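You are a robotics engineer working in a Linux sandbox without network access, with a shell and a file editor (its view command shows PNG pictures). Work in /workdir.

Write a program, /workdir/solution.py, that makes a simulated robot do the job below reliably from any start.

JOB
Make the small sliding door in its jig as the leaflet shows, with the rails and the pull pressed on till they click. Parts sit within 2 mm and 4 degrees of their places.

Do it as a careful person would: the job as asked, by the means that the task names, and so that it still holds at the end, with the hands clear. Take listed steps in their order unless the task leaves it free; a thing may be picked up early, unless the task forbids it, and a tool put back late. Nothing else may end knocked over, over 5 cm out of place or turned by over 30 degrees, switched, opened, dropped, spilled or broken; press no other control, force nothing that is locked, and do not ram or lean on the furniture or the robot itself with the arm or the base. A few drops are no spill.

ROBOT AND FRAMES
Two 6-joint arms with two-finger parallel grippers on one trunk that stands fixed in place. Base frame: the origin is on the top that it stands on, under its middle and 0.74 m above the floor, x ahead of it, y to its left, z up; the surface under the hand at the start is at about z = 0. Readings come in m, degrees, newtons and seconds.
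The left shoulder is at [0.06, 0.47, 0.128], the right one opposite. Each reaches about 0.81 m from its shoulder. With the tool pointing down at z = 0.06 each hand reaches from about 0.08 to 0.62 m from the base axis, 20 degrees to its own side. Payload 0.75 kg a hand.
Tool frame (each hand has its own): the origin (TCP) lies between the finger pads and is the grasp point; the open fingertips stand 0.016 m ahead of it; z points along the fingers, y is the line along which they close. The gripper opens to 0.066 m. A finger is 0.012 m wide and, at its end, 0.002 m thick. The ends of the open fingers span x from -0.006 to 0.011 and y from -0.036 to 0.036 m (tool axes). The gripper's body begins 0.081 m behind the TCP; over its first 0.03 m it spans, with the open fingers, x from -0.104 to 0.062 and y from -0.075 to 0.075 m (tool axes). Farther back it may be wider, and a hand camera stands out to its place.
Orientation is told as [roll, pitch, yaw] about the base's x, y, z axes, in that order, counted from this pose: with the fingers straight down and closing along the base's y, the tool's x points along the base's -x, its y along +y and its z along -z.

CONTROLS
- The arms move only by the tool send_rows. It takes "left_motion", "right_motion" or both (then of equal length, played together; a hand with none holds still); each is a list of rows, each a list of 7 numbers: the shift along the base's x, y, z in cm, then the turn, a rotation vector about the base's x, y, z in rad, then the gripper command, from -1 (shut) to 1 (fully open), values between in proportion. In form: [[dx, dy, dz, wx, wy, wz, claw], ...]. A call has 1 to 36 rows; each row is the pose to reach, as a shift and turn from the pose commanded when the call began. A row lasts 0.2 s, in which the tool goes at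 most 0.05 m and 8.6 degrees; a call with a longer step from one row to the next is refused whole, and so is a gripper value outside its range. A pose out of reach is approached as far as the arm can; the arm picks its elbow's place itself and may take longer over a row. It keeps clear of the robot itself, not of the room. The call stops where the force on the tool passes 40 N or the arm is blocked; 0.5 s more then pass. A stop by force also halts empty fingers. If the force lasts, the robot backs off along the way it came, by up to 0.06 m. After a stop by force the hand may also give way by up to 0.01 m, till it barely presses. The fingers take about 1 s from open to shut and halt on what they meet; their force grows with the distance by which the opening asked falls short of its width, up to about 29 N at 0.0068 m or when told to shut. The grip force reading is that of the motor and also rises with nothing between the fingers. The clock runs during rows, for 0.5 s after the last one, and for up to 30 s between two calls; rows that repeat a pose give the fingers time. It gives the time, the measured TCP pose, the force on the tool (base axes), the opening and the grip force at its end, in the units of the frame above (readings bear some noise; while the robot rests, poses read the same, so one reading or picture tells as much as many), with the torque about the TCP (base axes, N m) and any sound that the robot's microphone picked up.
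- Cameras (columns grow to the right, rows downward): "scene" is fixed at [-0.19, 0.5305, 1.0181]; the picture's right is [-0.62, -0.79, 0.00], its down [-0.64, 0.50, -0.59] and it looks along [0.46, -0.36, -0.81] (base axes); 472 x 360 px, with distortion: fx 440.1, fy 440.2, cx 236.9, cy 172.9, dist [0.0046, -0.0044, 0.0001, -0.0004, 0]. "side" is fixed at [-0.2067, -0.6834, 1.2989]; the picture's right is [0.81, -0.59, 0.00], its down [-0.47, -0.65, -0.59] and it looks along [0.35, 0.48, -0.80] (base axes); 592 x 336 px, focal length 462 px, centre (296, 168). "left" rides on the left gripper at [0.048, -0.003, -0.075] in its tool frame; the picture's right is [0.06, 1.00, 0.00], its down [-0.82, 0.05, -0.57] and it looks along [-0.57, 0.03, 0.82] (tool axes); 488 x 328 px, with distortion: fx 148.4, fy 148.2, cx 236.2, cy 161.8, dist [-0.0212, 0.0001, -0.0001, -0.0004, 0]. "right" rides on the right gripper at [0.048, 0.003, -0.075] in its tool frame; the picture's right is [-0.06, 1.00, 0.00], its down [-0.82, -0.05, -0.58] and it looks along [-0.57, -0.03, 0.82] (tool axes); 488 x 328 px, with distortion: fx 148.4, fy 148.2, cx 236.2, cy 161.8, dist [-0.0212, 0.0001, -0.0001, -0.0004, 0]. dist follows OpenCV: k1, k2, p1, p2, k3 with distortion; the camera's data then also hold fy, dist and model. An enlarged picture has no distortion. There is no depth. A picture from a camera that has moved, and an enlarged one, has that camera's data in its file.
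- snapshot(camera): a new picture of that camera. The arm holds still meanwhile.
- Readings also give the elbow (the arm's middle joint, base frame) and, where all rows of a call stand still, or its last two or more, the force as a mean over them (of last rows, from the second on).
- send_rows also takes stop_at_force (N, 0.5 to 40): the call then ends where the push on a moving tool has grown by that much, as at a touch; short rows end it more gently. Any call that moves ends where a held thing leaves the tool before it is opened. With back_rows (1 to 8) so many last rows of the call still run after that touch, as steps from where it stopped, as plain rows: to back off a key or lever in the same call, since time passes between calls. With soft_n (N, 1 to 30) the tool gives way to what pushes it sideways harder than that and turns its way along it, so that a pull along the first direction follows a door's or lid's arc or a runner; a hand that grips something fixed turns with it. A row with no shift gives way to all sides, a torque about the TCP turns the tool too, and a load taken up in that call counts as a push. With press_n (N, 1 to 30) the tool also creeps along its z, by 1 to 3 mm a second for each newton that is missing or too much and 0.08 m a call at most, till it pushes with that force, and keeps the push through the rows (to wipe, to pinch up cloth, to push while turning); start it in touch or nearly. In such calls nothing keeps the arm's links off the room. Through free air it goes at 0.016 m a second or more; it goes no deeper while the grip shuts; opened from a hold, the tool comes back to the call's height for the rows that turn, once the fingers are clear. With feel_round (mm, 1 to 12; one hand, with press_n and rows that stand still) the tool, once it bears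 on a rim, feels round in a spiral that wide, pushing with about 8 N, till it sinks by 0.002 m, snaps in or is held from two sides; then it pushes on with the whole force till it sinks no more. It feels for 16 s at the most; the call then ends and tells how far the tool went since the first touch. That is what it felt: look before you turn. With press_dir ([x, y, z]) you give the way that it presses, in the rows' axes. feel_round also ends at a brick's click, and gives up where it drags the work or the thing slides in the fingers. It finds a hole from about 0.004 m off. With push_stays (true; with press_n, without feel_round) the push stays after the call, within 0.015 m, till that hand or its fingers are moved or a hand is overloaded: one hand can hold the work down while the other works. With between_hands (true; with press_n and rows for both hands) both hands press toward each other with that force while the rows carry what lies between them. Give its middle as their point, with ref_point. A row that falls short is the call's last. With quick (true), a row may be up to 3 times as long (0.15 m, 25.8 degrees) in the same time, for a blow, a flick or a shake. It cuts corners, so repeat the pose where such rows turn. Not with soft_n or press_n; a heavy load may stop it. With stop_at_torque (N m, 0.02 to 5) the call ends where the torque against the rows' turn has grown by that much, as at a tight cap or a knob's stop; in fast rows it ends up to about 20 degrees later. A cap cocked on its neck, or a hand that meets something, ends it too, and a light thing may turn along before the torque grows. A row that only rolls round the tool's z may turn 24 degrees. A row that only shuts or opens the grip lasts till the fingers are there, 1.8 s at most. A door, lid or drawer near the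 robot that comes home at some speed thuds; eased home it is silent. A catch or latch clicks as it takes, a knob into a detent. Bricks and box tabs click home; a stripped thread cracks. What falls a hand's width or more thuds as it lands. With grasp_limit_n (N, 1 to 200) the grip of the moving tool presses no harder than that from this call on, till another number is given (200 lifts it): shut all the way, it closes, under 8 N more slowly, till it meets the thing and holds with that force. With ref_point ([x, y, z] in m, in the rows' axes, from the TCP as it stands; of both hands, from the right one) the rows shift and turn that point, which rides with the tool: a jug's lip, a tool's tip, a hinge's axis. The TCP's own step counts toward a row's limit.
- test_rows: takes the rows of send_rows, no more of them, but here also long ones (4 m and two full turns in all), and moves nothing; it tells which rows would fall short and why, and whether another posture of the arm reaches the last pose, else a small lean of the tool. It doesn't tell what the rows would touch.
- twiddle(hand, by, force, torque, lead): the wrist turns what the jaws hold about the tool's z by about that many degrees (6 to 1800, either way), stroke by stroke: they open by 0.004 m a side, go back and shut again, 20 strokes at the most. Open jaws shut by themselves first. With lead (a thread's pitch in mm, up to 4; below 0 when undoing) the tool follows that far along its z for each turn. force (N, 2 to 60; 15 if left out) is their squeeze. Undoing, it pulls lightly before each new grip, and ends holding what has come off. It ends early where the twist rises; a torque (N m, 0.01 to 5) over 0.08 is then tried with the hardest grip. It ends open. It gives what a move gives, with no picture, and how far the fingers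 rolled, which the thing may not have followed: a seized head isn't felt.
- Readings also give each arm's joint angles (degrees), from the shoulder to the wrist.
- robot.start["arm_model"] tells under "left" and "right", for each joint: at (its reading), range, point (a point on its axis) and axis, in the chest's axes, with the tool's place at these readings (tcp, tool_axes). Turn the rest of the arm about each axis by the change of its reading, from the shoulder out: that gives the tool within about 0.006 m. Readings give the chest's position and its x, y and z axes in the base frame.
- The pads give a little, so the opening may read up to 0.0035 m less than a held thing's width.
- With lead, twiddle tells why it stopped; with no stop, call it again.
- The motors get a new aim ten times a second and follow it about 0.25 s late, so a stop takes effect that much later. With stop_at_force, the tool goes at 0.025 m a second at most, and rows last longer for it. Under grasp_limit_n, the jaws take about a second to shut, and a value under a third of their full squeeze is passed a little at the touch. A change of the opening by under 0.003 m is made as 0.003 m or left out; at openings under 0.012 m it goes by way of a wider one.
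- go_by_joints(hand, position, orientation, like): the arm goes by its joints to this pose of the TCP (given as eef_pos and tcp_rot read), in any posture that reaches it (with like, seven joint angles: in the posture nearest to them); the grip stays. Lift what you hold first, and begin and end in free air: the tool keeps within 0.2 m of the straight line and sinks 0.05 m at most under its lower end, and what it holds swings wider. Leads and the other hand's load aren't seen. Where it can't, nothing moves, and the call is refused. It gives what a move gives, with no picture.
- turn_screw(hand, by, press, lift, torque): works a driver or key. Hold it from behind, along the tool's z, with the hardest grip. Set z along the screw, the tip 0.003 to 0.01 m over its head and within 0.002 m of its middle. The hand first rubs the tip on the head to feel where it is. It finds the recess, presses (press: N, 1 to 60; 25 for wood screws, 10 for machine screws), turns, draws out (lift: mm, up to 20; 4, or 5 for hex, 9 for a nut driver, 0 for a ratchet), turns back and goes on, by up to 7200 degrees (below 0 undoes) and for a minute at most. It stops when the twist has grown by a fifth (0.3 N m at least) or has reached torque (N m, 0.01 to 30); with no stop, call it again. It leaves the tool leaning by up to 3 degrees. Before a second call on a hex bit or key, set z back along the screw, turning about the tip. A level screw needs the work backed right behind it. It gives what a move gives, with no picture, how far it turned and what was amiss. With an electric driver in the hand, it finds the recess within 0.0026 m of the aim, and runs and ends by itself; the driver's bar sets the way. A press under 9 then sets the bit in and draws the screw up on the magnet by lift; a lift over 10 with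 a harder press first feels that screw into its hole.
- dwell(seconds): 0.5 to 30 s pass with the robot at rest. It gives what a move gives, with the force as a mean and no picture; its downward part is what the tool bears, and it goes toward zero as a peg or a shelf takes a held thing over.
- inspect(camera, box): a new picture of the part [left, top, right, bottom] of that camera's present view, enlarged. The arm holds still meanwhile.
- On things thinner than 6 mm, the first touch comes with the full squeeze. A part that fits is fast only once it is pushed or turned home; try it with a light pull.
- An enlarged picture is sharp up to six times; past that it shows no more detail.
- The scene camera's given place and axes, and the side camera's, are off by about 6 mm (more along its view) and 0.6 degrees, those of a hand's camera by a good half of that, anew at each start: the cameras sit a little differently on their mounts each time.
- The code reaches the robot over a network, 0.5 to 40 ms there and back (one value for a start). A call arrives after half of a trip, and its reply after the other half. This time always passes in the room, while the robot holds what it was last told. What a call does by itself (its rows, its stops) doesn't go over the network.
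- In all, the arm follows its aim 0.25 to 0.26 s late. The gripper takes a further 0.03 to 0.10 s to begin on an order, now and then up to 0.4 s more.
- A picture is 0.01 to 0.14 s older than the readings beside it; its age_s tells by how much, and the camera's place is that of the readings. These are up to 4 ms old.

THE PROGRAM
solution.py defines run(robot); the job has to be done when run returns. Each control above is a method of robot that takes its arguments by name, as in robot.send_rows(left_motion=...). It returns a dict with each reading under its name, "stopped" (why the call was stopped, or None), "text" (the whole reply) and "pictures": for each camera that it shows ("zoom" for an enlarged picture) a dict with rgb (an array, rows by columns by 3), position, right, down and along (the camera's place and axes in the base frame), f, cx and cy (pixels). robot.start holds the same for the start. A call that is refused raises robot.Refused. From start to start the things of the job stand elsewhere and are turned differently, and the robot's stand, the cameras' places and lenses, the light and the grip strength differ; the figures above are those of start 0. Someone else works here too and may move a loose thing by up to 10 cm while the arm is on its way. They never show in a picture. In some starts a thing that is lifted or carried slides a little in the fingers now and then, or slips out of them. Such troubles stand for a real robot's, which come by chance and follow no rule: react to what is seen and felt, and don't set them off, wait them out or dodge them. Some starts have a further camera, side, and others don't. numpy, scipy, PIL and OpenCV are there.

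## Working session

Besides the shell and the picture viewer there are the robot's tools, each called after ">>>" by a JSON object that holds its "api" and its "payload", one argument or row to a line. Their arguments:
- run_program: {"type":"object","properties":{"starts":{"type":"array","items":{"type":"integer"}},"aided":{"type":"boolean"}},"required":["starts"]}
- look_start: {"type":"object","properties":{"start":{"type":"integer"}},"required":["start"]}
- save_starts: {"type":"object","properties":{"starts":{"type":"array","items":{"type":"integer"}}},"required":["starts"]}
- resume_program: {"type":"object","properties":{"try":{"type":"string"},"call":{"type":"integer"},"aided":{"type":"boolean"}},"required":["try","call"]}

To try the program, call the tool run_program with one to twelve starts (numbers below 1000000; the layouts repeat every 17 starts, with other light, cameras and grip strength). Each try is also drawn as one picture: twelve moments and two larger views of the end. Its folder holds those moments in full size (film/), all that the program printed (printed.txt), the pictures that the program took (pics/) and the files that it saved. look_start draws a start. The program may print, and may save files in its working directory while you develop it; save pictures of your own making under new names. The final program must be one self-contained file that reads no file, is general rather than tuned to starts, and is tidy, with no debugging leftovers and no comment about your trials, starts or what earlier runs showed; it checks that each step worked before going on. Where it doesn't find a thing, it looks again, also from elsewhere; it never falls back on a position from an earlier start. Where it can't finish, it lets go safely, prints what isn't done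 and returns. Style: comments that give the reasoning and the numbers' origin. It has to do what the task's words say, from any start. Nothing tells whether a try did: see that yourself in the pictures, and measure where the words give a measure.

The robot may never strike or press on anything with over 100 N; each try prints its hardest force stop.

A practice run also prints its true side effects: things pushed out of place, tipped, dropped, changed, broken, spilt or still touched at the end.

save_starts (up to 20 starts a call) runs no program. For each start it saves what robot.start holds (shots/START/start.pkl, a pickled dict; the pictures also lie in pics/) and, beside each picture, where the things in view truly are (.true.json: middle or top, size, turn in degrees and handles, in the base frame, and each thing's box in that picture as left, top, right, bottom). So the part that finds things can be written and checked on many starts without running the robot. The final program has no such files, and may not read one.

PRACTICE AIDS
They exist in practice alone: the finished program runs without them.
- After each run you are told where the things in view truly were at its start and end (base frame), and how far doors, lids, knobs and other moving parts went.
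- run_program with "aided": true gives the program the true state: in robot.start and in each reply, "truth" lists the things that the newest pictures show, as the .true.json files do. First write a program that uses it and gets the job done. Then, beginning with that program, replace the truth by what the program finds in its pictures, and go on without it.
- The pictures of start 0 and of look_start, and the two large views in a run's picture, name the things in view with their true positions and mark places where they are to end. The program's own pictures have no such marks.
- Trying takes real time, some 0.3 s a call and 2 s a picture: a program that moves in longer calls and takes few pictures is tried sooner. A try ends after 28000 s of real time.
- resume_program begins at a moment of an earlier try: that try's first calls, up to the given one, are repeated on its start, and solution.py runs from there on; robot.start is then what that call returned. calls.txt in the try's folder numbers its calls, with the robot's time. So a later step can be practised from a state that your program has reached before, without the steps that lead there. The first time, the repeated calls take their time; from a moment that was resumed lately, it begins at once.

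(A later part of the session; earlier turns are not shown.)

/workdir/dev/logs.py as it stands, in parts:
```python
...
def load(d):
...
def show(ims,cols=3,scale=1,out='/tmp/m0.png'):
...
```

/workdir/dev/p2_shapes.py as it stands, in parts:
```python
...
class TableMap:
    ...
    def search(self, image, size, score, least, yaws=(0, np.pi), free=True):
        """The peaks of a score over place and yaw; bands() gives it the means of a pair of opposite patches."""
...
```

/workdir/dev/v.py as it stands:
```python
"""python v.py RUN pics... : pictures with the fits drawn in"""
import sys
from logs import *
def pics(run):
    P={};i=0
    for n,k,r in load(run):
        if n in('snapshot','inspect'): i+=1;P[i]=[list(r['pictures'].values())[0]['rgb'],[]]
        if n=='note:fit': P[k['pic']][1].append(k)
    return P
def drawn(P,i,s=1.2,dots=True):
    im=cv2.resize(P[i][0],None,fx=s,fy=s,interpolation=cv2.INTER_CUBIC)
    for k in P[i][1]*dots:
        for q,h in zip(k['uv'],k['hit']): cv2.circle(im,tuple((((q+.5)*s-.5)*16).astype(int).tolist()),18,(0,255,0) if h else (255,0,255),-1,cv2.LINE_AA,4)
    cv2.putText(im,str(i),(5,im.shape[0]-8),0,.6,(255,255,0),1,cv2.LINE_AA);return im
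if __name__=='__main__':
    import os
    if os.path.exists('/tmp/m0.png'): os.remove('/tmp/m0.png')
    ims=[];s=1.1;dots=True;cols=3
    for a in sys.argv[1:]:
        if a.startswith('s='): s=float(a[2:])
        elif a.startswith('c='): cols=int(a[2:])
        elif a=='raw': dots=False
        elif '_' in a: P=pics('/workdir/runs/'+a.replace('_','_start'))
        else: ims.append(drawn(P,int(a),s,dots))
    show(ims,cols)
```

>>> {"api": "run_program", "payload": {
  "starts": [67,68,70,71,73,86,76,77,78,80,81,83],
  "aided": true
}}

```text
start 67: the program ran to its end; ended at 1071 s after 1150 calls; force stops 0; side effects: none; picture: runs/021_start67/film.png
truly, at the start (base frame, m): red blossom strip middle [0.226, 0.449, 0.018], turned -82.0 degrees; blue wave strip middle [0.225, -0.248, 0.018], turned -88.0 degrees; long black rail middle [0.057, 0.204, 0.006], turned 135.0 degrees; short black rail middle [0.427, 0.01, 0.006], turned -45.0 degrees; long black rail middle [0.363, 0.45, 0.006], turned 74.0 degrees; short black rail middle [0.371, -0.195, 0.006], turned 119.0 degrees; brass pull middle [0.083, -0.198, 0.007], turned -10.0 degrees; door leaflet middle [0.608, 0.159, 0.133], turned -93.0 degrees; sliding door core middle [0.281, 0.07, 0.015], turned -90.0 degrees
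truly, at the end (base frame, m): red blossom strip middle [0.309, 0.069, 0.016], turned -90.0 degrees; blue wave strip middle [0.252, 0.069, 0.016], turned -90.0 degrees; long black rail middle [0.218, 0.069, 0.024], turned 90.0 degrees; short black rail middle [0.28, 0.209, 0.024], turned 90.0 degrees; long black rail middle [0.342, 0.069, 0.024], turned 90.0 degrees; short black rail middle [0.28, -0.071, 0.024], turned 90.0 degrees; brass pull middle [0.28, 0.164, 0.015], turned -62.0 degrees; strip rest middle [0.226, 0.449, 0.008], turned -84.0 degrees; strip rest middle [0.225, -0.248, 0.008], turned -86.0 degrees
Setback: the long rail slipped out of the fingers.
Setback: no short rail was found within reach.
Setback: the pull slipped out of the fingers.
Setback: the pull has moved.
The door is assembled.

start 68: the program ran to its end; ended at 880 s after 1003 calls; force stops 0; side effects: none; picture: runs/021_start68/film.png
truly, at the start (base frame, m): red blossom strip middle [0.252, 0.328, 0.018], turned -88.0 degrees; blue wave strip middle [0.198, -0.308, 0.018], turned -79.0 degrees; long black rail middle [0.123, 0.179, 0.006], turned 68.0 degrees; short black rail middle [0.384, -0.308, 0.006], turned -180.0 degrees; long black rail middle [0.433, 0.416, 0.006], turned 82.0 degrees; short black rail middle [0.377, -0.455, 0.006], turned 107.0 degrees; brass pull middle [0.491, -0.205, 0.007], turned -133.0 degrees; sliding door core middle [0.281, 0.02, 0.015], turned -90.0 degrees; door leaflet middle [0.581, 0.085, 0.133], turned -91.0 degrees; strip rest middle [0.198, -0.308, 0.008], turned -78.0 degrees
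truly, at the end (base frame, m): red blossom strip middle [0.31, 0.02, 0.016], turned -90.0 degrees; blue wave strip middle [0.252, 0.02, 0.016], turned -90.0 degrees; long black rail middle [0.343, 0.021, 0.024], turned 90.0 degrees; short black rail middle [0.281, 0.16, 0.024], turned -90.0 degrees; long black rail middle [0.219, 0.02, 0.024], turned 90.0 degrees; short black rail middle [0.282, -0.12, 0.024], turned 90.0 degrees; brass pull middle [0.281, 0.115, 0.015], turned -147.0 degrees; strip rest middle [0.253, 0.328, 0.008], turned -90.0 degrees; strip rest middle [0.198, -0.308, 0.008], turned -78.0 degrees
Setback: the long rail slipped out of the fingers.
Setback: the short rail has moved.
The door is assembled.

start 70: the program ran to its end; ended at 892 s after 1054 calls; force stops 0; side effects: none; picture: runs/021_start70/film.png
truly, at the start (base frame, m): red blossom strip middle [0.259, 0.303, 0.018], turned -101.0 degrees; blue wave strip middle [0.255, -0.351, 0.018], turned -101.0 degrees; long black rail middle [0.453, 0.151, 0.006], turned 88.0 degrees; short black rail middle [0.443, -0.205, 0.006], turned -88.0 degrees; long black rail middle [0.348, 0.321, 0.006], turned -87.0 degrees; short black rail middle [0.092, -0.316, 0.006], turned -124.0 degrees; brass pull middle [0.509, -0.358, 0.007], turned 72.0 degrees; sliding door core middle [0.281, -0.03, 0.015], turned -90.0 degrees; door leaflet middle [0.609, 0.09, 0.133], turned -91.0 degrees
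truly, at the end (base frame, m): red blossom strip middle [0.308, -0.029, 0.016], turned -90.0 degrees; blue wave strip middle [0.251, -0.029, 0.016], turned -90.0 degrees; long black rail middle [0.218, -0.029, 0.024], turned 90.0 degrees; short black rail middle [0.28, -0.169, 0.024], turned -90.0 degrees; long black rail middle [0.342, -0.029, 0.024], turned -90.0 degrees; short black rail middle [0.28, 0.111, 0.024], turned -90.0 degrees; brass pull middle [0.28, 0.066, 0.015], turned 152.0 degrees; strip rest middle [0.255, -0.351, 0.008], turned -100.0 degrees; strip rest middle [0.259, 0.303, 0.008], turned -102.0 degrees
The door is assembled.

start 71: the program ran to its end; ended at 2261 s after 2085 calls; force stops 0; side effects: none; picture: runs/021_start71/film.png
truly, at the start (base frame, m): red blossom strip middle [0.098, 0.188, 0.018], turned -108.0 degrees; blue wave strip middle [0.228, -0.374, 0.018], turned -74.0 degrees; long black rail middle [0.442, 0.304, 0.006], turned 93.0 degrees; short black rail middle [0.431, -0.005, 0.006], turned 21.0 degrees; long black rail middle [0.288, 0.341, 0.006], turned 115.0 degrees; short black rail middle [0.389, -0.361, 0.006], turned -166.0 degrees; brass pull middle [0.362, -0.484, 0.007], turned 69.0 degrees; sliding door core middle [0.281, -0.03, 0.015], turned -90.0 degrees; strip rest middle [0.098, 0.188, 0.008], turned -109.0 degrees; door leaflet middle [0.59, 0.013, 0.133], turned -91.0 degrees; strip rest middle [0.228, -0.374, 0.008], turned -72.0 degrees
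truly, at the end (base frame, m): red blossom strip middle [0.311, -0.029, 0.016], turned -90.0 degrees; blue wave strip middle [0.254, -0.029, 0.016], turned -90.0 degrees; long black rail middle [0.22, -0.029, 0.024], turned 90.0 degrees; short black rail middle [0.282, 0.111, 0.024], turned 90.0 degrees; long black rail middle [0.344, -0.029, 0.024], turned 90.0 degrees; short black rail middle [0.282, -0.169, 0.024], turned -90.0 degrees; brass pull middle [0.282, 0.066, 0.015], turned 123.0 degrees; strip rest middle [0.228, -0.374, 0.008], turned -72.0 degrees
Setback: the long rail slipped out of the fingers.
Setback: the short rail slipped out of the fingers.
Setback: the short rail won't go down into its place.
Setback: the short rail isn't where it was expected.
Setback: the short rail won't go down into its place.
Setback: the fingers can't get down beside the short rail.
Setback: the fingers can't get down beside the short rail.
Setback: the short rail won't go down into its place.
The door is assembled.

start 73: the program ran to its end; ended at 647 s after 777 calls; force stops 0; side effects: none; picture: runs/021_start73/film.png
truly, at the start (base frame, m): red blossom strip middle [0.084, 0.168, 0.018], turned -90.0 degrees; blue wave strip middle [0.215, -0.417, 0.018], turned -89.0 degrees; long black rail middle [0.181, 0.288, 0.006], turned -105.0 degrees; short black rail middle [0.341, -0.399, 0.006], turned 145.0 degrees; long black rail middle [0.389, 0.249, 0.006], turned -101.0 degrees; short black rail middle [0.087, -0.201, 0.006], turned -44.0 degrees; brass pull middle [0.437, -0.449, 0.007], turned 81.0 degrees; sliding door core middle [0.281, -0.08, 0.015], turned -90.0 degrees; door leaflet middle [0.553, -0.165, 0.133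], turned -86.0 degrees
truly, at the end (base frame, m): red blossom strip middle [0.309, -0.081, 0.016], turned -90.0 degrees; blue wave strip middle [0.251, -0.081, 0.016], turned -90.0 degrees; long black rail middle [0.218, -0.081, 0.024], turned 90.0 degrees; short black rail middle [0.28, 0.059, 0.024], turned -90.0 degrees; long black rail middle [0.342, -0.081, 0.024], turned -90.0 degrees; short black rail middle [0.28, -0.221, 0.024], turned -90.0 degrees; brass pull middle [0.28, 0.014, 0.015], turned 172.0 degrees; strip rest middle [0.215, -0.417, 0.008], turned -88.0 degrees; door leaflet middle [0.553, -0.165, 0.133], turned -86.0 degrees
The door is assembled.

start 86: the program ran to its end; ended at 830 s after 998 calls; force stops 0; side effects: none; picture: runs/021_start86/film.png
truly, at the start (base frame, m): red blossom strip middle [0.114, 0.226, 0.018], turned -88.0 degrees; blue wave strip middle [0.291, -0.388, 0.018], turned -78.0 degrees; long black rail middle [0.264, 0.304, 0.006], turned -86.0 degrees; short black rail middle [0.039, -0.248, 0.006], turned 104.0 degrees; long black rail middle [0.348, 0.336, 0.006], turned 91.0 degrees; short black rail middle [0.169, -0.264, 0.006], turned 89.0 degrees; brass pull middle [0.071, -0.337, 0.007], turned 95.0 degrees; strip rest middle [0.291, -0.388, 0.008], turned -76.0 degrees; strip rest middle [0.114, 0.226, 0.008], turned -89.0 degrees; door leaflet middle [0.535, -0.062, 0.133], turned -83.0 degrees
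truly, at the end (base frame, m): red blossom strip middle [0.26, -0.079, 0.016], turned -90.0 degrees; blue wave strip middle [0.202, -0.08, 0.016], turned -90.0 degrees; long black rail middle [0.293, -0.08, 0.024], turned -90.0 degrees; short black rail middle [0.231, -0.22, 0.024], turned 90.0 degrees; long black rail middle [0.169, -0.08, 0.024], turned 90.0 degrees; short black rail middle [0.231, 0.06, 0.024], turned 90.0 degrees; brass pull middle [0.231, 0.015, 0.015], turned 100.0 degrees; strip rest middle [0.291, -0.388, 0.008], turned -76.0 degrees; strip rest middle [0.114, 0.226, 0.008], turned -89.0 degrees
The door is assembled.

start 76: the program ran to its end; ended at 1568 s after 1591 calls; force stops 0; side effects: none; picture: runs/021_start76/film.png
truly, at the start (base frame, m): red blossom strip middle [0.135, 0.221, 0.018], turned -86.0 degrees; blue wave strip middle [0.221, -0.365, 0.018], turned -92.0 degrees; long black rail middle [0.283, 0.365, 0.006], turned -92.0 degrees; short black rail middle [0.141, -0.22, 0.006], turned -3.0 degrees; long black rail middle [0.407, 0.308, 0.006], turned -93.0 degrees; short black rail middle [0.34, -0.367, 0.006], turned -124.0 degrees; brass pull middle [0.321, -0.462, 0.007], turned -39.0 degrees; sliding door core middle [0.281, -0.03, 0.015], turned -90.0 degrees; door leaflet middle [0.58, 0.014, 0.133], turned -99.0 degrees
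truly, at the end (base frame, m): red blossom strip middle [0.308, -0.029, 0.016], turned -90.0 degrees; blue wave strip middle [0.252, -0.029, 0.016], turned -90.0 degrees; long black rail middle [0.218, -0.029, 0.024], turned -90.0 degrees; short black rail middle [0.28, 0.111, 0.024], turned 90.0 degrees; long black rail middle [0.342, -0.029, 0.024], turned -90.0 degrees; short black rail middle [0.28, -0.169, 0.024], turned -90.0 degrees; brass pull middle [0.28, 0.066, 0.015], turned 17.0 degrees; strip rest middle [0.221, -0.365, 0.008], turned -90.0 degrees; strip rest middle [0.135, 0.221, 0.008], turned -87.0 degrees
Setback: the red strip slipped out of the fingers.
Setback: no blue strip was found within reach.
Setback: no blue strip was found within reach.
Setback: the long rail slipped out of the fingers.
Setback: the door can't be made out.
Setback: the door can't be made out.
Setback: the door can't be made out.
Setback: the door can't be made out.
Setback: the door can't be made out.
Setback: the door can't be made out.
The door is assembled.

start 77: the program ran to its end; ended at 1798 s after 1892 calls; force stops 0; side effects: none; picture: runs/021_start77/film.png
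truly, at the start (base frame, m): red blossom strip middle [0.137, 0.25, 0.018], turned -99.0 degrees; blue wave strip middle [0.108, -0.23, 0.018], turned -68.0 degrees; long black rail middle [0.434, 0.218, 0.006], turned 105.0 degrees; short black rail middle [0.452, -0.133, 0.006], turned 5.0 degrees; long black rail middle [0.322, 0.338, 0.006], turned -80.0 degrees; short black rail middle [0.298, -0.308, 0.006], turned 30.0 degrees; brass pull middle [0.283, -0.401, 0.007], turned 72.0 degrees; sliding door core middle [0.281, -0.03, 0.015], turned -90.0 degrees; strip rest middle [0.108, -0.23, 0.008], turned -67.0 degrees; door leaflet middle [0.618, -0.027, 0.133], turned -91.0 degrees
truly, at the end (base frame, m): red blossom strip middle [0.309, -0.029, 0.016], turned -90.0 degrees; blue wave strip middle [0.251, -0.029, 0.016], turned -90.0 degrees; long black rail middle [0.342, -0.029, 0.024], turned 90.0 degrees; short black rail middle [0.28, 0.111, 0.024], turned 90.0 degrees; long black rail middle [0.218, -0.029, 0.024], turned -90.0 degrees; short black rail middle [0.28, -0.169, 0.024], turned 90.0 degrees; brass pull middle [0.28, 0.066, 0.015], turned 124.0 degrees; strip rest middle [0.137, 0.25, 0.008], turned -101.0 degrees; strip rest middle [0.108, -0.23, 0.008], turned -67.0 degrees
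Setback: the red strip can't be brought over its place.
Setback: the red strip can't be brought over its place.
Setback: the red strip can't be brought over its place.
Setback: the red strip can't be brought over its place.
Setback: the red strip can't be brought over its place.
Setback: the long rail won't go down into its place.
The door is assembled.

start 78: the program ran to its end; ended at 742 s after 916 calls; force stops 0; side effects: none; picture: runs/021_start78/film.png
truly, at the start (base frame, m): red blossom strip middle [0.292, 0.421, 0.018], turned -103.0 degrees; blue wave strip middle [0.109, -0.194, 0.018], turned -116.0 degrees; long black rail middle [0.11, 0.161, 0.006], turned -84.0 degrees; short black rail middle [0.33, -0.172, 0.006], turned 94.0 degrees; long black rail middle [0.432, 0.356, 0.006], turned -75.0 degrees; short black rail middle [0.432, 0.001, 0.006], turned 142.0 degrees; brass pull middle [0.346, -0.291, 0.007], turned -121.0 degrees; strip rest middle [0.292, 0.421, 0.008], turned -104.0 degrees; sliding door core middle [0.281, 0.07, 0.015], turned -90.0 degrees; strip rest middle [0.109, -0.194, 0.008], turned -115.0 degrees
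truly, at the end (base frame, m): red blossom strip middle [0.308, 0.071, 0.016], turned -90.0 degrees; blue wave strip middle [0.251, 0.071, 0.016], turned -90.0 degrees; long black rail middle [0.218, 0.071, 0.024], turned -90.0 degrees; short black rail middle [0.28, -0.069, 0.024], turned 90.0 degrees; long black rail middle [0.342, 0.071, 0.024], turned -90.0 degrees; short black rail middle [0.28, 0.211, 0.024], turned -90.0 degrees; brass pull middle [0.28, 0.166, 0.015], turned -98.0 degrees; strip rest middle [0.292, 0.421, 0.008], turned -104.0 degrees; strip rest middle [0.109, -0.194, 0.008], turned -115.0 degrees
The door is assembled.

start 80: the program ran to its end; ended at 692 s after 774 calls; force stops 0; side effects: none; picture: runs/021_start80/film.png
truly, at the start (base frame, m): red blossom strip middle [0.225, 0.326, 0.018], turned -88.0 degrees; blue wave strip middle [0.266, -0.359, 0.018], turned -95.0 degrees; long black rail middle [0.303, 0.35, 0.006], turned -85.0 degrees; short black rail middle [0.104, -0.028, 0.006], turned -175.0 degrees; long black rail middle [0.093, 0.246, 0.006], turned -113.0 degrees; short black rail middle [0.419, -0.428, 0.006], turned -27.0 degrees; brass pull middle [0.058, -0.286, 0.007], turned 7.0 degrees
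truly, at the end (base frame, m): red blossom strip middle [0.308, -0.029, 0.016], turned -90.0 degrees; blue wave strip middle [0.251, -0.029, 0.016], turned -90.0 degrees; long black rail middle [0.218, -0.029, 0.024], turned -90.0 degrees; short black rail middle [0.28, 0.111, 0.024], turned -90.0 degrees; long black rail middle [0.342, -0.029, 0.024], turned 90.0 degrees; short black rail middle [0.28, -0.169, 0.024], turned 90.0 degrees; brass pull middle [0.28, 0.066, 0.015], turned -114.0 degrees; strip rest middle [0.266, -0.359, 0.008], turned -94.0 degrees; strip rest middle [0.225, 0.326, 0.008], turned -90.0 degrees
The door is assembled.

start 81: the program ran to its end; ended at 809 s after 940 calls; force stops 0; side effects: none; picture: runs/021_start81/film.png
truly, at the start (base frame, m): red blossom strip middle [0.14, 0.276, 0.018], turned -117.0 degrees; blue wave strip middle [0.255, -0.367, 0.018], turned -90.0 degrees; long black rail middle [0.312, 0.318, 0.006], turned 99.0 degrees; short black rail middle [0.378, -0.259, 0.006], turned -9.0 degrees; long black rail middle [0.428, 0.224, 0.006], turned 72.0 degrees; short black rail middle [0.448, -0.36, 0.006], turned -88.0 degrees; brass pull middle [0.011, -0.332, 0.007], turned -16.0 degrees; strip rest middle [0.255, -0.367, 0.008], turned -89.0 degrees; door leaflet middle [0.61, 0.02, 0.133], turned -89.0 degrees; sliding door core middle [0.281, -0.03, 0.015], turned -90.0 degrees
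truly, at the end (base frame, m): red blossom strip middle [0.308, -0.029, 0.016], turned -90.0 degrees; blue wave strip middle [0.251, -0.029, 0.016], turned -90.0 degrees; long black rail middle [0.342, -0.029, 0.024], turned 90.0 degrees; short black rail middle [0.28, 0.111, 0.024], turned 90.0 degrees; long black rail middle [0.218, -0.029, 0.024], turned 90.0 degrees; short black rail middle [0.28, -0.169, 0.024], turned -90.0 degrees; brass pull middle [0.28, 0.066, 0.015], turned -126.0 degrees; strip rest middle [0.255, -0.367, 0.008], turned -89.0 degrees; strip rest middle [0.14, 0.276, 0.008], turned -118.0 degrees
The door is assembled.

start 83: the program ran to its end; ended at 955 s after 1072 calls; force stops 0; side effects: none; picture: runs/021_start83/film.png
truly, at the start (base frame, m): red blossom strip middle [0.224, 0.388, 0.018], turned -88.0 degrees; blue wave strip middle [0.227, -0.26, 0.018], turned -117.0 degrees; long black rail middle [0.413, 0.414, 0.006], turned 87.0 degrees; short black rail middle [0.429, -0.103, 0.006], turned -1.0 degrees; long black rail middle [0.326, 0.403, 0.006], turned -94.0 degrees; short black rail middle [0.112, -0.034, 0.006], turned 90.0 degrees; brass pull middle [0.427, -0.358, 0.007], turned -89.0 degrees; strip rest middle [0.227, -0.26, 0.008], turned -115.0 degrees
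truly, at the end (base frame, m): red blossom strip middle [0.31, 0.07, 0.016], turned -90.0 degrees; blue wave strip middle [0.253, 0.07, 0.016], turned -90.0 degrees; long black rail middle [0.343, 0.07, 0.024], turned 90.0 degrees; short black rail middle [0.281, 0.21, 0.024], turned 90.0 degrees; long black rail middle [0.219, 0.07, 0.024], turned -90.0 degrees; short black rail middle [0.281, -0.07, 0.024], turned 90.0 degrees; brass pull middle [0.281, 0.165, 0.015], turned -36.0 degrees; strip rest middle [0.224, 0.388, 0.008], turned -89.0 degrees; strip rest middle [0.227, -0.26, 0.008], turned -115.0 degrees; door leaflet middle [0.579, 0.152, 0.133], turned -88.0 degrees
Setback: the long rail won't go down into its place.
The door is assembled.
```

```bash
cd /workdir; echo 77; K='plan|held|TROUBLE|hover|light|felt' N=400 W=160 ./L 021_77 ' steer ' | awk '/plan kind=red/{f=1} f' | head -44 | cut -c1-150; grep -B3 "can't be brought" runs/021_start77/log.txt | grep steer | cut -c1-120
```

```text
77
c124 p40 plan kind=red strip cost=0.3053 arm=left at=[140.2 248.7 16.0 0.0 -0.1 81.1] grip=[-2.7 0.0 13.0 0.0 0.0 180.0] goal=[0.0 -28.2 0.0] direct=T
c158 p49 held tip=[3.5 0.1 -3.0] turn=[-21.7 -1.8 178.6] T=red:136,253,63,-100,13
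c164 p52 held tip=[3.6 0.3 -2.7] turn=[-30.7 -1.9 177.2] T=red:296,-5,57,-90,6
c214 p52 TROUBLE why=the red strip can't be brought over its place T=red:310,0,38,-90,2
c272 p76 plan kind=red strip cost=0.3053 arm=left at=[139.2 247.2 16.0 -0.0 0.0 80.2] grip=[-2.7 0.0 13.0 0.0 0.0 180.0] goal=[0.0 -28.2 0.0] direct=T
c306 p85 held tip=[3.3 0.2 -3.0] turn=[-19.6 -1.9 178.6] T=red:137,253,62,-101,12
c312 p88 held tip=[2.9 0.3 -2.9] turn=[-24.3 -1.8 178.0] T=red:300,-6,63,-89,3
c362 p88 TROUBLE why=the red strip can't be brought over its place T=red:309,-12,26,-90,1
c427 p112 plan kind=red strip cost=0.5763 arm=left at=[137.8 242.3 16.0 -0.0 -0.1 81.2] grip=[-2.7 0.0 13.0 0.0 0.0 180.0] goal=[0.0 -28.2 0.0] direct
c460 p121 held tip=[2.1 0.1 -2.0] turn=[-12.1 -0.6 179.3] T=red:132,245,62,-99,7
c466 p124 held tip=[2.1 0.2 -1.9] turn=[-18.3 -1.2 178.8] T=red:304,-22,61,-90,4
c516 p124 TROUBLE why=the red strip can't be brought over its place T=red:308,-23,34,-90,1
c581 p148 plan kind=red strip cost=0.8997 arm=left at=[137.8 244.6 16.0 0.0 0.0 81.9] grip=[-2.7 0.0 13.0 0.0 0.0 180.0] goal=[0.0 -28.2 0.0] direct=T
c615 p157 held tip=[2.2 0.1 -2.0] turn=[-20.4 -0.4 178.8] T=red:134,248,62,-99,12
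c621 p160 held tip=[1.4 0.2 -1.8] turn=[-24.3 -0.1 178.3] T=red:298,-6,52,-90,2
c671 p160 TROUBLE why=the red strip can't be brought over its place T=red:307,-10,25,-90,1
c738 p184 plan kind=red strip cost=0.8539 arm=left at=[137.0 246.4 15.9 -0.1 0.0 82.1] grip=[-2.7 0.0 13.0 0.0 0.0 180.0] goal=[0.0 -28.2 0.0] direct=
c770 p193 held tip=[2.7 0.1 -2.3] turn=[-19.9 -0.3 178.7] T=red:134,250,62,-100,12
c776 p196 held tip=[2.4 0.1 -1.9] turn=[-27.5 -0.4 177.6] T=red:298,-8,62,-90,5
c826 p196 TROUBLE why=the red strip can't be brought over its place T=red:308,-6,28,-90,1
c886 p220 plan kind=red strip cost=1.036 arm=left at=[138.4 245.1 16.0 -0.1 -0.0 81.6] grip=[12.3 -0.0 13.0 0.0 0.0 180.0] goal=[0.0 -28.2 0.0] direct
c921 p229 held tip=[17.8 0.1 -3.0] turn=[-16.5 -1.3 178.9] T=red:135,249,65,-100,10
c927 p232 held tip=[19.0 0.2 -2.7] turn=[-22.4 -2.0 178.2] T=red:306,-24,62,-90,4
c956 p232 hover d=[-1.9 -0.8 16.7 -0.8 1.9 -0.0] T=red:311,-30,37,-90,0
c1023 p248 plan kind=long rail cost=0.08771 arm=left at=[438.0 218.3 0.0 -0.0 0.0 105.1] grip=[92.3 -0.0 18.5 0.0 0.0 180.0] goal=[0.0 -61.8 0.0] dire
c1057 p257 held tip=[95.4 0.1 2.1] turn=[-0.1 -0.0 -179.1] T=long:431,297,64,106,2
c1062 p260 held tip=[95.3 0.1 1.8] turn=[1.1 0.1 -179.1] T=long:344,47,74,90,0
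c1078 p260 hover d=[-0.9 -0.1 5.7 -0.5 0.7 0.1] T=long:343,45,36,90,0
c1086 p260 light d=[0.1 0.4 5.3 0.2 -0.2 0.0] push=12.34 k=False T=long:342,46,30,90,2
c1095 p260 felt d=[-1.2 -5.4 6.0 -0.4 1.1 -0.1] push=12.15 k=False T=long:348,45,30,88,2
c1107 p263 held tip=[95.7 0.1 0.2] turn=[2.6 1.0 179.3] T=long:345,48,64,88,4
c1132 p263 hover d=[-0.5 -0.4 4.7 -0.0 0.9 0.1] T=long:343,46,34,90,1
c1143 p263 light d=[-0.3 -0.0 6.7 0.3 0.4 0.0] push=13 k=False T=long:343,46,30,90,2
c1149 p263 felt d=[1.2 0.6 5.4 0.3 0.8 -0.0] push=7.459 k=False T=long:343,48,30,91,2
c1152 p263 felt d=[3.5 -5.2 2.9 -0.2 1.4 1.4] push=7.802 k=False T=long:346,50,30,92,2
c1163 p266 held tip=[96.5 0.1 -5.9] turn=[7.0 -0.2 179.8] T=long:346,49,76,92,4
c1188 p266 hover d=[-0.7 0.0 2.9 -0.2 -0.2 -0.1] T=long:343,47,34,90,1
c1196 p266 light d=[-2.6 -1.5 6.6 -0.2 0.0 0.0] push=12.31 k=False T=long:344,45,31,90,1
c1202 p266 felt d=[-2.8 -0.3 7.4 -0.2 0.7 -1.6] push=8.051 k=False T=long:346,45,30,89,2
c1205 p266 felt d=[-3.8 -3.9 7.5 -0.4 0.7 -1.3] push=9.067 k=False T=long:349,44,30,89,2
c1212 p266 TROUBLE why=the long rail won't go down into its place T=long:352,47,47,91,3
c1267 p284 plan kind=long rail cost=0.1063 arm=left at=[437.1 298.3 0.0 0.0 -0.0 105.8] grip=[92.3 -0.0 18.5 0.0 0.0 180.0] goal=[0.0 -61.8 0.0] direc
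c1306 p293 held tip=[96.7 0.1 2.5] turn=[1.1 0.3 -179.8] T=long:430,300,66,105,1
c1311 p296 held tip=[96.8 0.1 2.1] turn=[2.2 0.2 -179.8] T=long:344,-28,69,90,1
c212 p52 t190 steer miss=[1.2 -32.5 -6.3 1.1 0.4 -0.2] push=0.1367 lag=[0.0 0.0 0.0 0.0 0.0 0.0]
c213 p52 t191 steer miss=[2.8 -35.0 0.5 0.1 -0.2 -0.2] push=0.3952 lag=[-2.3 5.5 -3.8 0.6 0.4 0.1]
c361 p88 t337 steer miss=[1.6 -19.4 5.1 0.3 0.1 0.1] push=-1.47 lag=[0.0 0.0 0.0 0.0 0.0 0.0]
c515 p124 t489 steer miss=[2.5 -7.4 1.6 0.2 0.0 0.0] push=-1.309 lag=[0.0 0.0 0.0 0.0 0.0 0.0]
c670 p160 t639 steer miss=[2.8 -21.0 10.9 -0.3 -0.4 0.0] push=-0.1825 lag=[0.0 0.0 0.0 0.0 0.0 0.0]
c824 p196 t790 steer miss=[1.8 -25.9 -0.5 0.5 0.3 -0.3] push=-0.1254 lag=[0.0 0.0 0.0 0.0 0.0 0.0]
c825 p196 t791 steer miss=[1.8 -25.9 -0.5 0.5 0.3 -0.3] push=-0.08394 lag=[0.0 0.0 0.0 0.0 0.0 0.0]
```

```bash
cd /workdir/dev; cat > piv.py <<'E'
import glob,re,sys,numpy as np
from scipy.spatial.transform import Rotation as R
for d in sorted(glob.glob('/workdir/runs/0*'),key=lambda d:int(d.split('start')[1])%17):
    if d.split('/')[-1]<sys.argv[1]: continue
    out=[];kind=None
    for l in open(d+'/log.txt'):
        if ' plan ' in l:
            kind=re.search(r'kind=(\w+)',l)[1]
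            if kind in sys.argv[2:]: out.append('|'+kind[0]+re.search(r'arm=(\w)',l)[1].upper())
        if ' held ' in l and 'tip=' in l and kind in sys.argv[2:]:
            tip,turn=[np.array(x.split(),float) for x in re.findall(r'\[(.*?)\]',l)[:2]]
            M=R.from_rotvec(turn,degrees=True).as_matrix()
            out.append(f'{tip[0]:.0f},{tip[2]:.0f}:{np.degrees(np.arcsin(M[2,0])):.0f}')
    n=int(d.split('start')[1]);print(n,f'L{n%17}',' '.join(out)[:150])
E
python piv.py 019 red blue
```

```text
68 L0 |bR -1,-3:-0 -1,-3:-0 |rL 0,-3:0 -0,-3:0
69 L1 |bR -0,-3:0 0,-3:0 |rL 1,-2:15 1,-2:15
52 L1 |bR -0,-4:1 -1,-4:1 |rL 2,3:15 2,3:15
86 L1 |bR -1,-2:0 -1,-2:0 |rL 2,-2:15 2,-2:15
70 L2 |bR -0,-2:0 -0,-2:0 |rL 0,-4:-0 -0,-4:-0
54 L3 |bR -0,-3:0 -1,-3:0 |rL 0,-4:-0 2,-3:-0
71 L3 |bR -2,-4:0 -3,1:0 |rL 1,-2:-1 1,-2:-1
72 L4 |bR -16,-3:0 -16,-3:0 |rL 1,-1:-30 1,-1:-30
73 L5 |bR 28,-1:15 28,-2:15 |rL 3,-3:14 2,4:17
56 L5 |bR |bR 28,0:14 28,1:14 |rL 2,-2:15 1,-2:15
57 L6 |bR -0,-4:0 -1,-4:0 |rL 0,-2:-0 0,-2:-0
58 L7 |bR -0,-2:-15 -0,-2:-15 |rL -1,-3:0 -0,-2:-0
59 L8 |bR -2,-2:-0 -2,-2:-0 |rL 0,-3:-1 |rL 0,-3:0 |rR 1,0:-0 1,0:-0
76 L8 |bR -0,-2:1 -1,-1:1 |rL 0,-3:-1 |rR -0,-6:0 0,-6:0
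43 L9 |bR -0,-3:0 -1,-3:0 |rL |rL |rL |rL |rL |rL |rL
60 L9 |bR -0,-3:0 -1,-3:0 |rL 3,-4:-10 3,-3:-14 |rL |rL 1,-3:-6 1,-3:-7
77 L9 |bR -1,-4:-0 -2,-3:-0 |rL 4,-3:-14 4,-3:-20 |rL 3,-3:-13 3,-3:-16 |rL 2,-2:-8 2,-2:-12 |rL 2,-2:-13 1,-2:-16 |rL 3,-2:-13 2,-2:-18 |rL 18,-3:-11 19,-3
78 L10 |bR -16,-4:0 -16,-4:0 |rL 1,-3:0 0,-3:0
44 L10 |bR -16,-3:0 -16,-3:1 |rL -0,-3:0 -1,-3:0
61 L10 |bR -16,-3:0 -16,-3:0 |rL 0,-3:0 0,-3:0
62 L11 |bR -1,-3:-0 -2,-2:-0 |rL 2,-4:-1 2,-4:-1
80 L12 |bR -0,-2:0 -1,-2:0 |rL 0,-3:-0 0,-3:-0
63 L12 |bR -0,-3:-0 -1,-3:-0 |rL 1,-3:-0 1,-3:-1
64 L13 |bR -1,-3:0 -2,-2:0 |rL 2,-2:-1 |rL 2,-4:-0 1,-4:-0
47 L13 |bR -1,-2:0 -2,-2:0 |rL -1,-3:-0 -1,-3:-0
81 L13 |bR -1,-2:0 -2,-3:0 |rL 0,-3:-0 -0,-3:-0
65 L14 |bR -1,-4:0 -3,-4:0 |rL -0,-4:-0 -0,-4:-0
48 L14 |bR -1,-3:0 -2,-3:0 |rL -0,-4:-0 -0,-4:-0
66 L15 |bR -17,-3:1 -17,-2:1 |rL 0,-3:-0 1,-3:-0
49 L15 |bR -16,-4:1 -16,-4:0 |rL -0,-3:-0 -0,-3:0
83 L15 |bR -16,-3:0 -17,-3:0 |rL 0,-3:-0 0,-3:-0
50 L16 |bR -15,-3:0 -15,-3:0 |rL -16,-1:-1 -16,-2:-1
67 L16 |bR -14,-3:1 -14,0:-2 |rL -0,-2:-15 -0,-2:-15
```

```bash
cd /workdir/dev; python v.py 021_77 46 49 52 s=0.9 2>&1 | cut -c1-200; cat tr.py; python - <<'E' 2>&1 | cut -c1-220
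from logs import *
L=load('021_77')
for i in range(148,165):
    n,k,r=L[i]
    if n=='send_rows': print(i,len(k['left_motion']),np.round(k['left_motion'][-1],2),r['left_eef_pos'],r['left_tcp_rot'],r['left_width'],r['left_finger_force'],[(t['centre'],t.get('tilt')) for t in r.get('truth',[]) if 'red' in t['name']],r.get('heard'))
E
```

```text
"""python tr.py RUN c0 c1 name-regex : truth relative to the core (door frame) per call"""
import sys,re,pickle,numpy as np
run,c0,c1,rx=sys.argv[1],int(sys.argv[2]),int(sys.argv[3]),sys.argv[4]
f=open('/workdir/runs/'+run.replace('_','_start')+'/log.pkl','rb');c=-1;core=None;last={}
while True:
    try: n,k,r=pickle.load(f)
    except Exception: break
    if n.startswith('note'): continue
    c+=1
    if not isinstance(r,dict): continue
    for t in r.get('truth') or []:
        if 'core' in t['name']: core=t
    if c>c1: break
    if c<c0: continue
    for t in r.get('truth') or []:
        if re.search(rx,t['name']) and 'centre' in t:
            if len(sys.argv)>5: print(t,core)
            a=np.radians(core['yaw']);a=a if np.sin(a)>0 else a+np.pi
            d=(np.array(t['centre'])-core['centre'])*1000
            s=f"{t['name']} x={d[0]*np.cos(a)+d[1]*np.sin(a):.1f} y={-d[0]*np.sin(a)+d[1]*np.cos(a):.1f} z={t['centre'][2]*1000:.1f} yaw={t.get('yaw')} tilt={t.get('tilt')}"
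            if np.abs(d[:2]).max()<200 and s!=last.get(t['name']): print(c,n,s,'core',core['centre'][:2],core['yaw'])
            last[t['name']]=s
Traceback (most recent call last):
  File "<stdin>", line 2, in <module>
  File "/workdir/dev/logs.py", line 3, in load
    if not d.startswith('/') and not d.startswith('runs'): d=glob.glob(f'/workdir/runs/{d}*')[0]
                                                             ~~~~~~~~~~~~~~~~~~~~~~~~~~~~~~~~^^^
IndexError: list index out of range
```

View /tmp/m0.png

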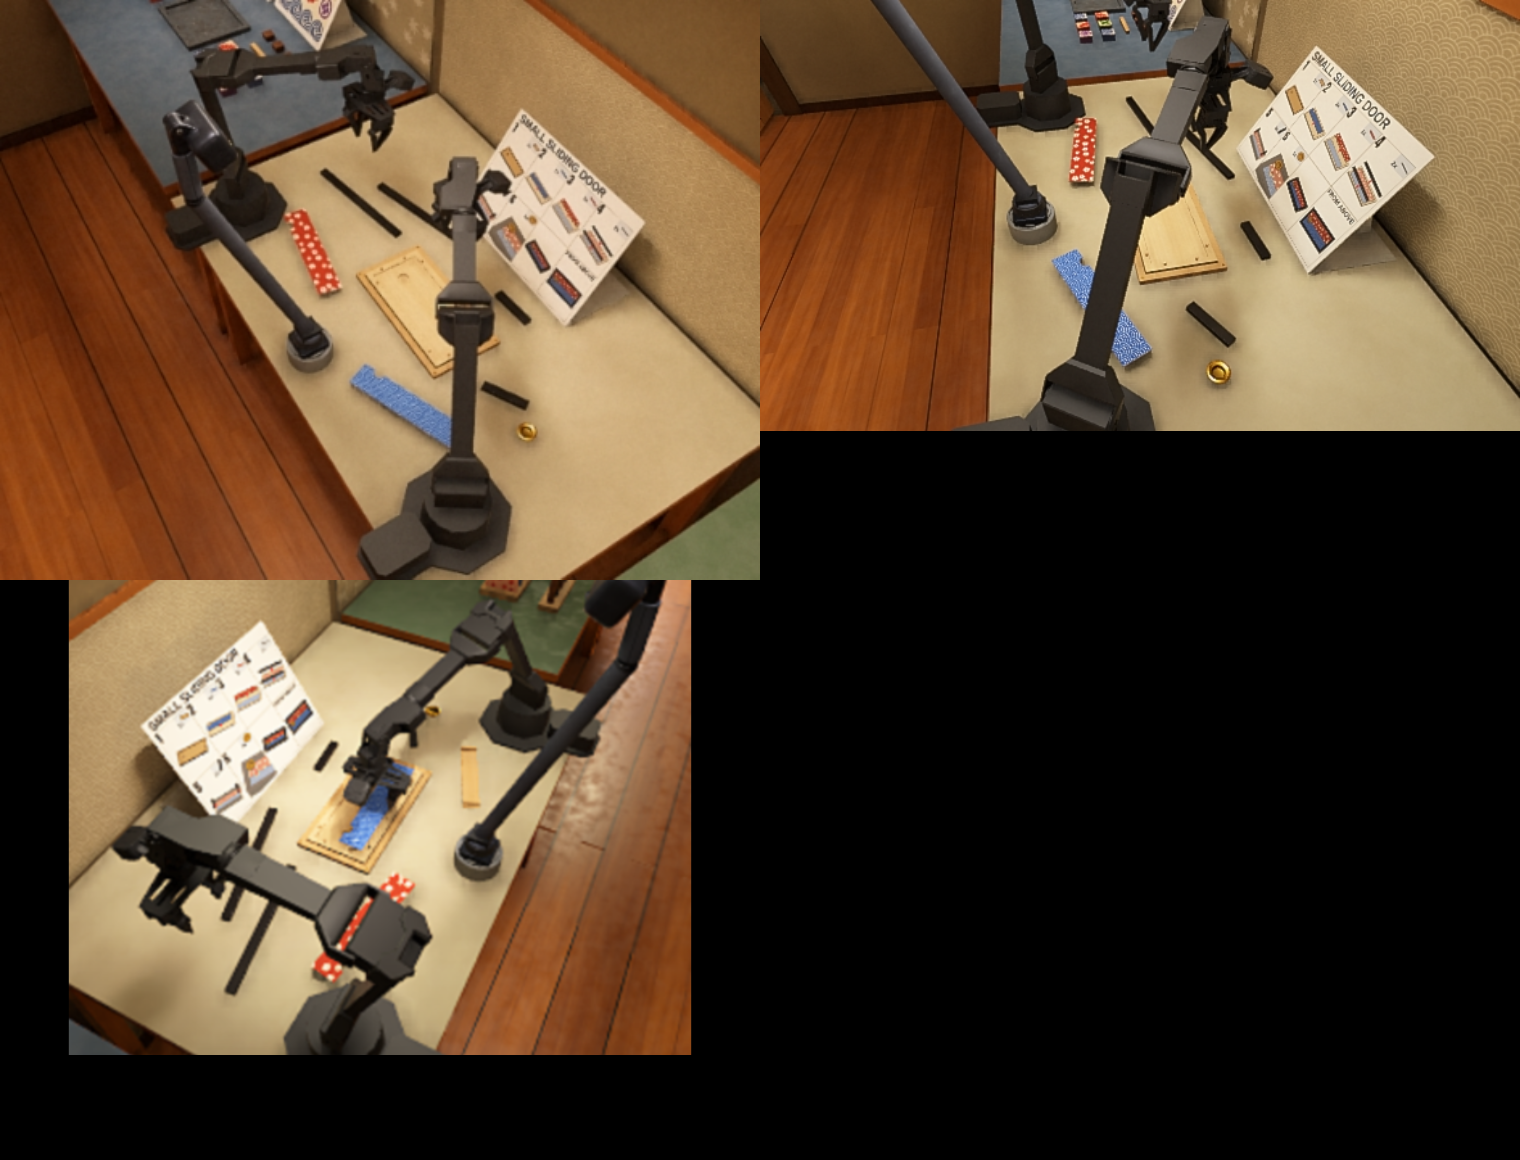

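```bash
cd /workdir/dev; ls ../runs/021_start77/film | head -30 | tr '\n' ' '; python - <<'E' 2>&1 | cut -c1-200
from logs import *
import cv2,glob,pickle
from PIL import Image
fs=sorted(glob.glob('/workdir/runs/021_start77/film/*.png'))
print([Image.open(f).size for f in fs[:2]])
ims=[np.array(Image.open(f).convert('RGB')) for f in glob.glob('/workdir/shots/9/pics/*s[ci]*.png')]+[np.array(Image.open(fs[2]).convert('RGB'))]
show([cv2.resize(i,None,fx=760/i.shape[1],fy=760/i.shape[1]) for i in ims],2)
d=pickle.load(open('/workdir/shots/9/start.pkl','rb'));print(d['arm_model']['left']['point'][:2],d['chest position'])
E
```

```text
00_0s.png 01_53s.png 02_96s.png 03_170s.png 04_268s.png 05_413s.png 06_597s.png 07_737s.png 08_907s.png 09_1200s.png 10_1478s.png 11_1798s.png [(640, 400), (640, 400)]
[[0.06, 0.47, -0.048], [0.06, 0.47, 0.0]] [0.0001, 0.0, 0.128]
```

View /tmp/m0.png

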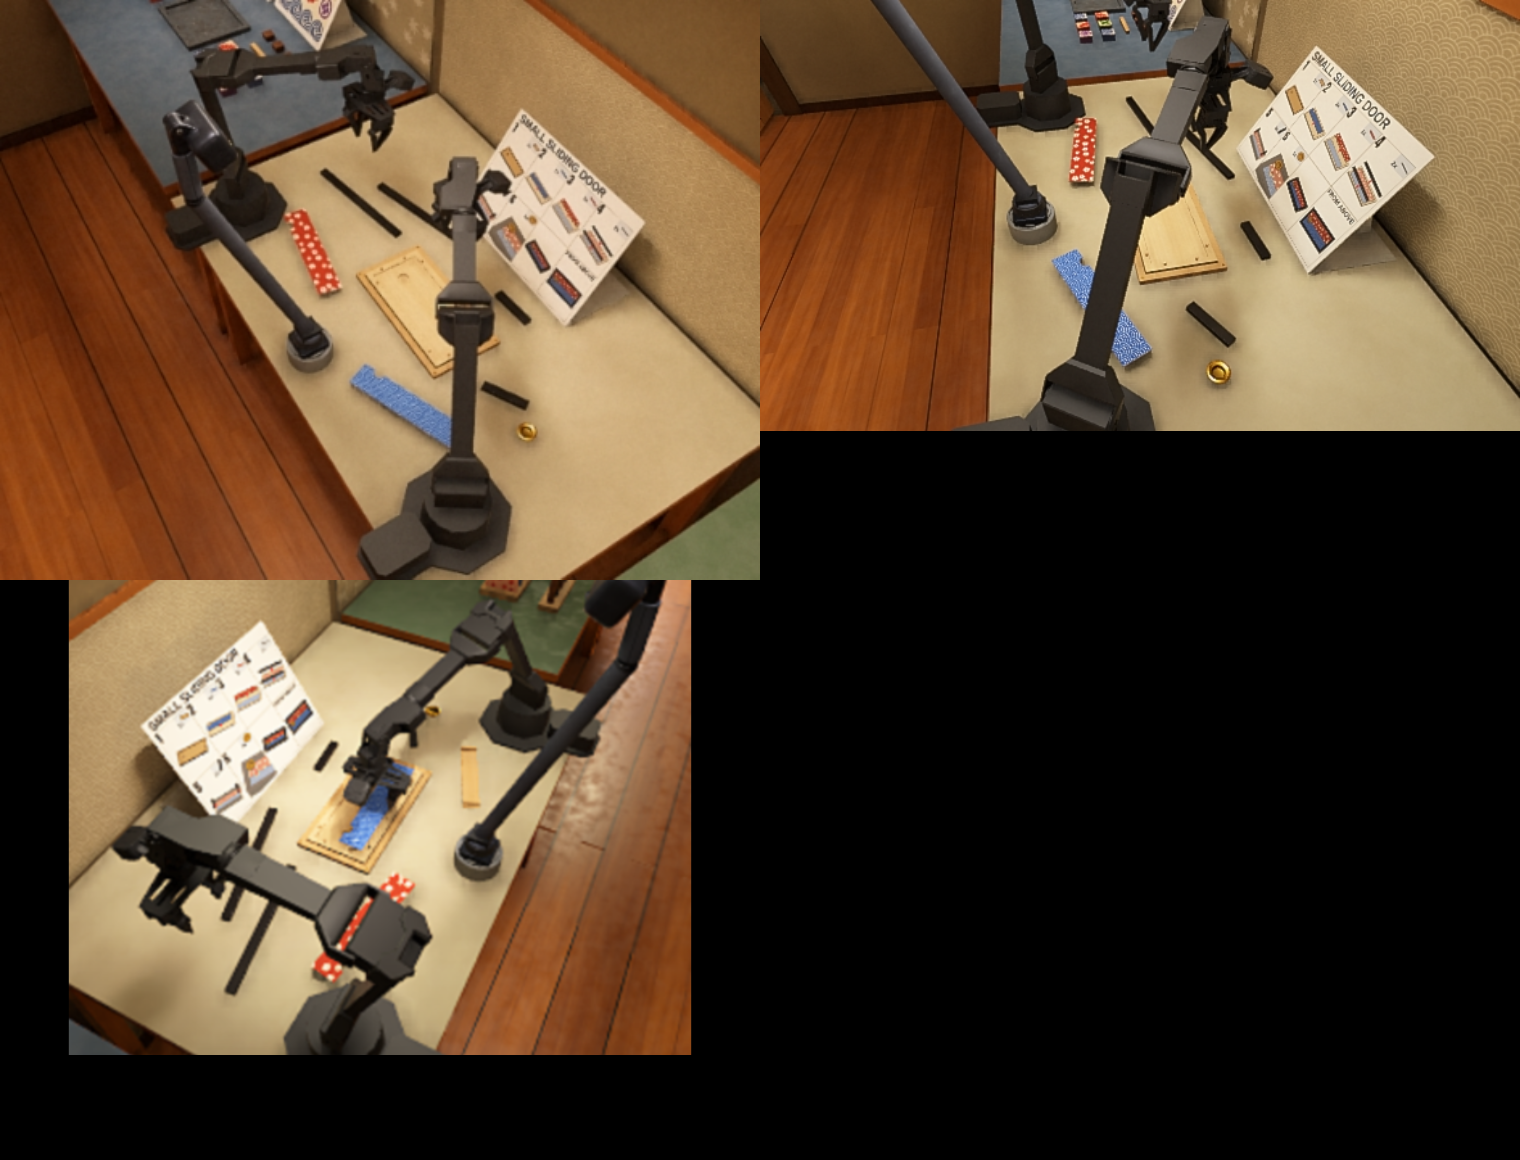

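```bash
cd /workdir/dev; cat > ends.py <<'E'
import glob,re,sys,numpy as np,collections
S=collections.defaultdict(list)
for d in sorted(glob.glob('/workdir/runs/0*')):
    if d.split('/')[-1]<sys.argv[1]: continue
    L=open(d+'/log.txt').read().split('\n');kind=None
    for i,l in enumerate(L):
        if ' seen kind' in l: kind=re.search(r'kind=(\w+)',l)[1]
        if ' fit what=where' in l and kind!='pull':
            stage='held' if ' held ' in L[i+1] else 'hover' if ' steer ' in L[i+1] else None
            e=re.search(r'end:(\d+)/(\d+)',l);a,b=(int(e[1]),int(e[2])) if e else (0,0)
            if stage: S[kind,stage].append((round(a/max(b,1),2),b,d.split('start')[1]+':'+l.split()[1]))
for k,v in S.items(): print(k,len(v),*[f'{a}/{b}@{c}' for a,b,c in sorted(v)[:9]])
E
python ends.py 019 | cut -c1-220; cd ..;  K='plan|held|TROUBLE|hover|light|felt' N=400 W=140 ./L 021_83 ' steer ' | grep -B18 TROUBLE
```

```text
('blue', 'hover') 34 0.91/11@59:p25 0.91/11@72:p25 0.92/13@56:p45 1.0/10@58:p25 1.0/11@43:p23 1.0/11@44:p23 1.0/11@47:p23 1.0/11@48:p23 1.0/11@49:p23
('blue', 'held') 66 0.71/17@56:p51 0.77/13@48:p26 0.77/13@66:p28 0.77/13@78:p28 0.77/13@78:p31 0.79/14@71:p28 0.82/17@56:p48 0.85/13@43:p29 0.85/13@49:p26
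('red', 'hover') 43 0.45/11@49:p51 0.45/11@66:p46 0.55/11@64:p86 0.55/11@83:p46 0.6/10@52:p66 0.6/10@77:p226 0.64/11@48:p73 0.64/11@50:p51 0.64/11@54:p44
('red', 'held') 80 0.38/13@58:p56 0.54/13@47:p57 0.54/13@64:p56 0.54/13@64:p89 0.55/11@52:p69 0.55/11@52:p72 0.55/11@69:p64 0.55/11@69:p67 0.55/11@86:p56
('long', 'hover') 71 0.0/11@77:p254 0.27/11@83:p74 0.67/12@59:p516 0.75/12@49:p94 0.75/12@57:p90 0.75/12@59:p500 0.75/12@62:p82 0.75/12@76:p136 0.75/12@76:p160
('long', 'held') 137 0.0/16@77:p263 0.0/17@77:p257 0.0/17@77:p260 0.0/17@83:p80 0.0/17@83:p83 0.0/17@83:p86 0.0/18@77:p266 0.12/17@83:p77 0.75/16@64:p113
('short', 'hover') 110 0.92/12@71:p250 0.92/13@71:p286 1.0/6@69:p128 1.0/6@70:p128 1.0/6@86:p127 1.0/11@52:p330 1.0/11@52:p352 1.0/11@56:p176 1.0/11@65:p126
('short', 'held') 199 0.67/18@50:p123 0.67/18@61:p145 0.73/11@76:p315 0.73/11@76:p318 0.8/10@76:p390 0.89/19@67:p175 0.9/21@58:p132 0.9/21@86:p115 0.93/15@71:p340
c117 p40 plan kind=red strip cost=0.1099 arm=left at=[221.4 387.4 16.0 0.1 -0.0 91.9] grip=[-2.7 0.0 13.0 0.0 0.0 180.0] goal=[0.0 -28.2 0.0
c152 p49 held tip=[0.3 0.1 -3.0] turn=[0.2 -0.5 -180.0] T=red:221,389,63,-88,1
c158 p52 held tip=[0.1 0.2 -3.0] turn=[0.3 0.1 -180.0] T=red:311,71,60,-90,1
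c178 p52 hover d=[-0.9 -0.2 5.3 -0.0 1.0 0.2] T=red:310,68,30,-90,1
c251 p68 plan kind=long rail cost=0.1741 arm=left at=[322.6 403.1 0.1 -0.1 0.1 85.6] grip=[92.3 -0.0 18.5 0.0 0.0 180.0] goal=[0.0 -61.8 0.0
c286 p77 held tip=[95.3 -0.1 2.9] turn=[-0.2 0.1 -179.4] T=long:357,461,67,-96,1
c291 p80 held tip=[95.2 -0.1 3.0] turn=[-0.2 0.1 -179.4] T=long:345,142,72,-90,1
c313 p80 hover d=[-0.4 -0.2 4.5 0.1 0.8 0.1] T=long:345,141,35,-90,0
c321 p80 light d=[-1.6 -0.7 6.5 0.3 0.6 -0.1] push=15.16 k=False T=long:345,139,30,-90,2
c329 p80 felt d=[-3.5 -4.9 6.8 -0.4 1.7 0.2] push=9.919 k=False T=long:349,138,30,-90,2
c339 p83 held tip=[95.5 -0.1 1.3] turn=[-5.1 -0.3 -179.8] T=long:345,144,64,-91,5
c358 p83 hover d=[-0.5 -0.7 6.1 -0.4 1.1 0.0] T=long:345,141,36,-90,1
c367 p83 light d=[-0.9 -0.7 6.4 0.1 0.6 0.1] push=12.61 k=False T=long:345,141,30,-90,2
c373 p83 felt d=[-1.8 -4.4 6.7 -0.4 1.4 -0.2] push=7.734 k=False T=long:349,140,30,-90,2
c383 p86 held tip=[96.9 -0.1 -0.2] turn=[-9.1 0.3 -179.6] T=long:348,143,67,-90,4
c406 p86 hover d=[-0.2 0.2 3.1 0.1 0.6 0.0] T=long:344,143,34,-90,0
c413 p86 light d=[-0.1 0.4 6.0 0.6 0.3 0.2] push=14.75 k=False T=long:344,143,30,-90,2
c420 p86 felt d=[-1.4 -4.6 5.9 0.4 1.1 0.8] push=8.298 k=False T=long:348,142,30,-89,2
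c425 p86 TROUBLE why=the long rail won't go down into its place T=long:346,146,56,-91,3
```

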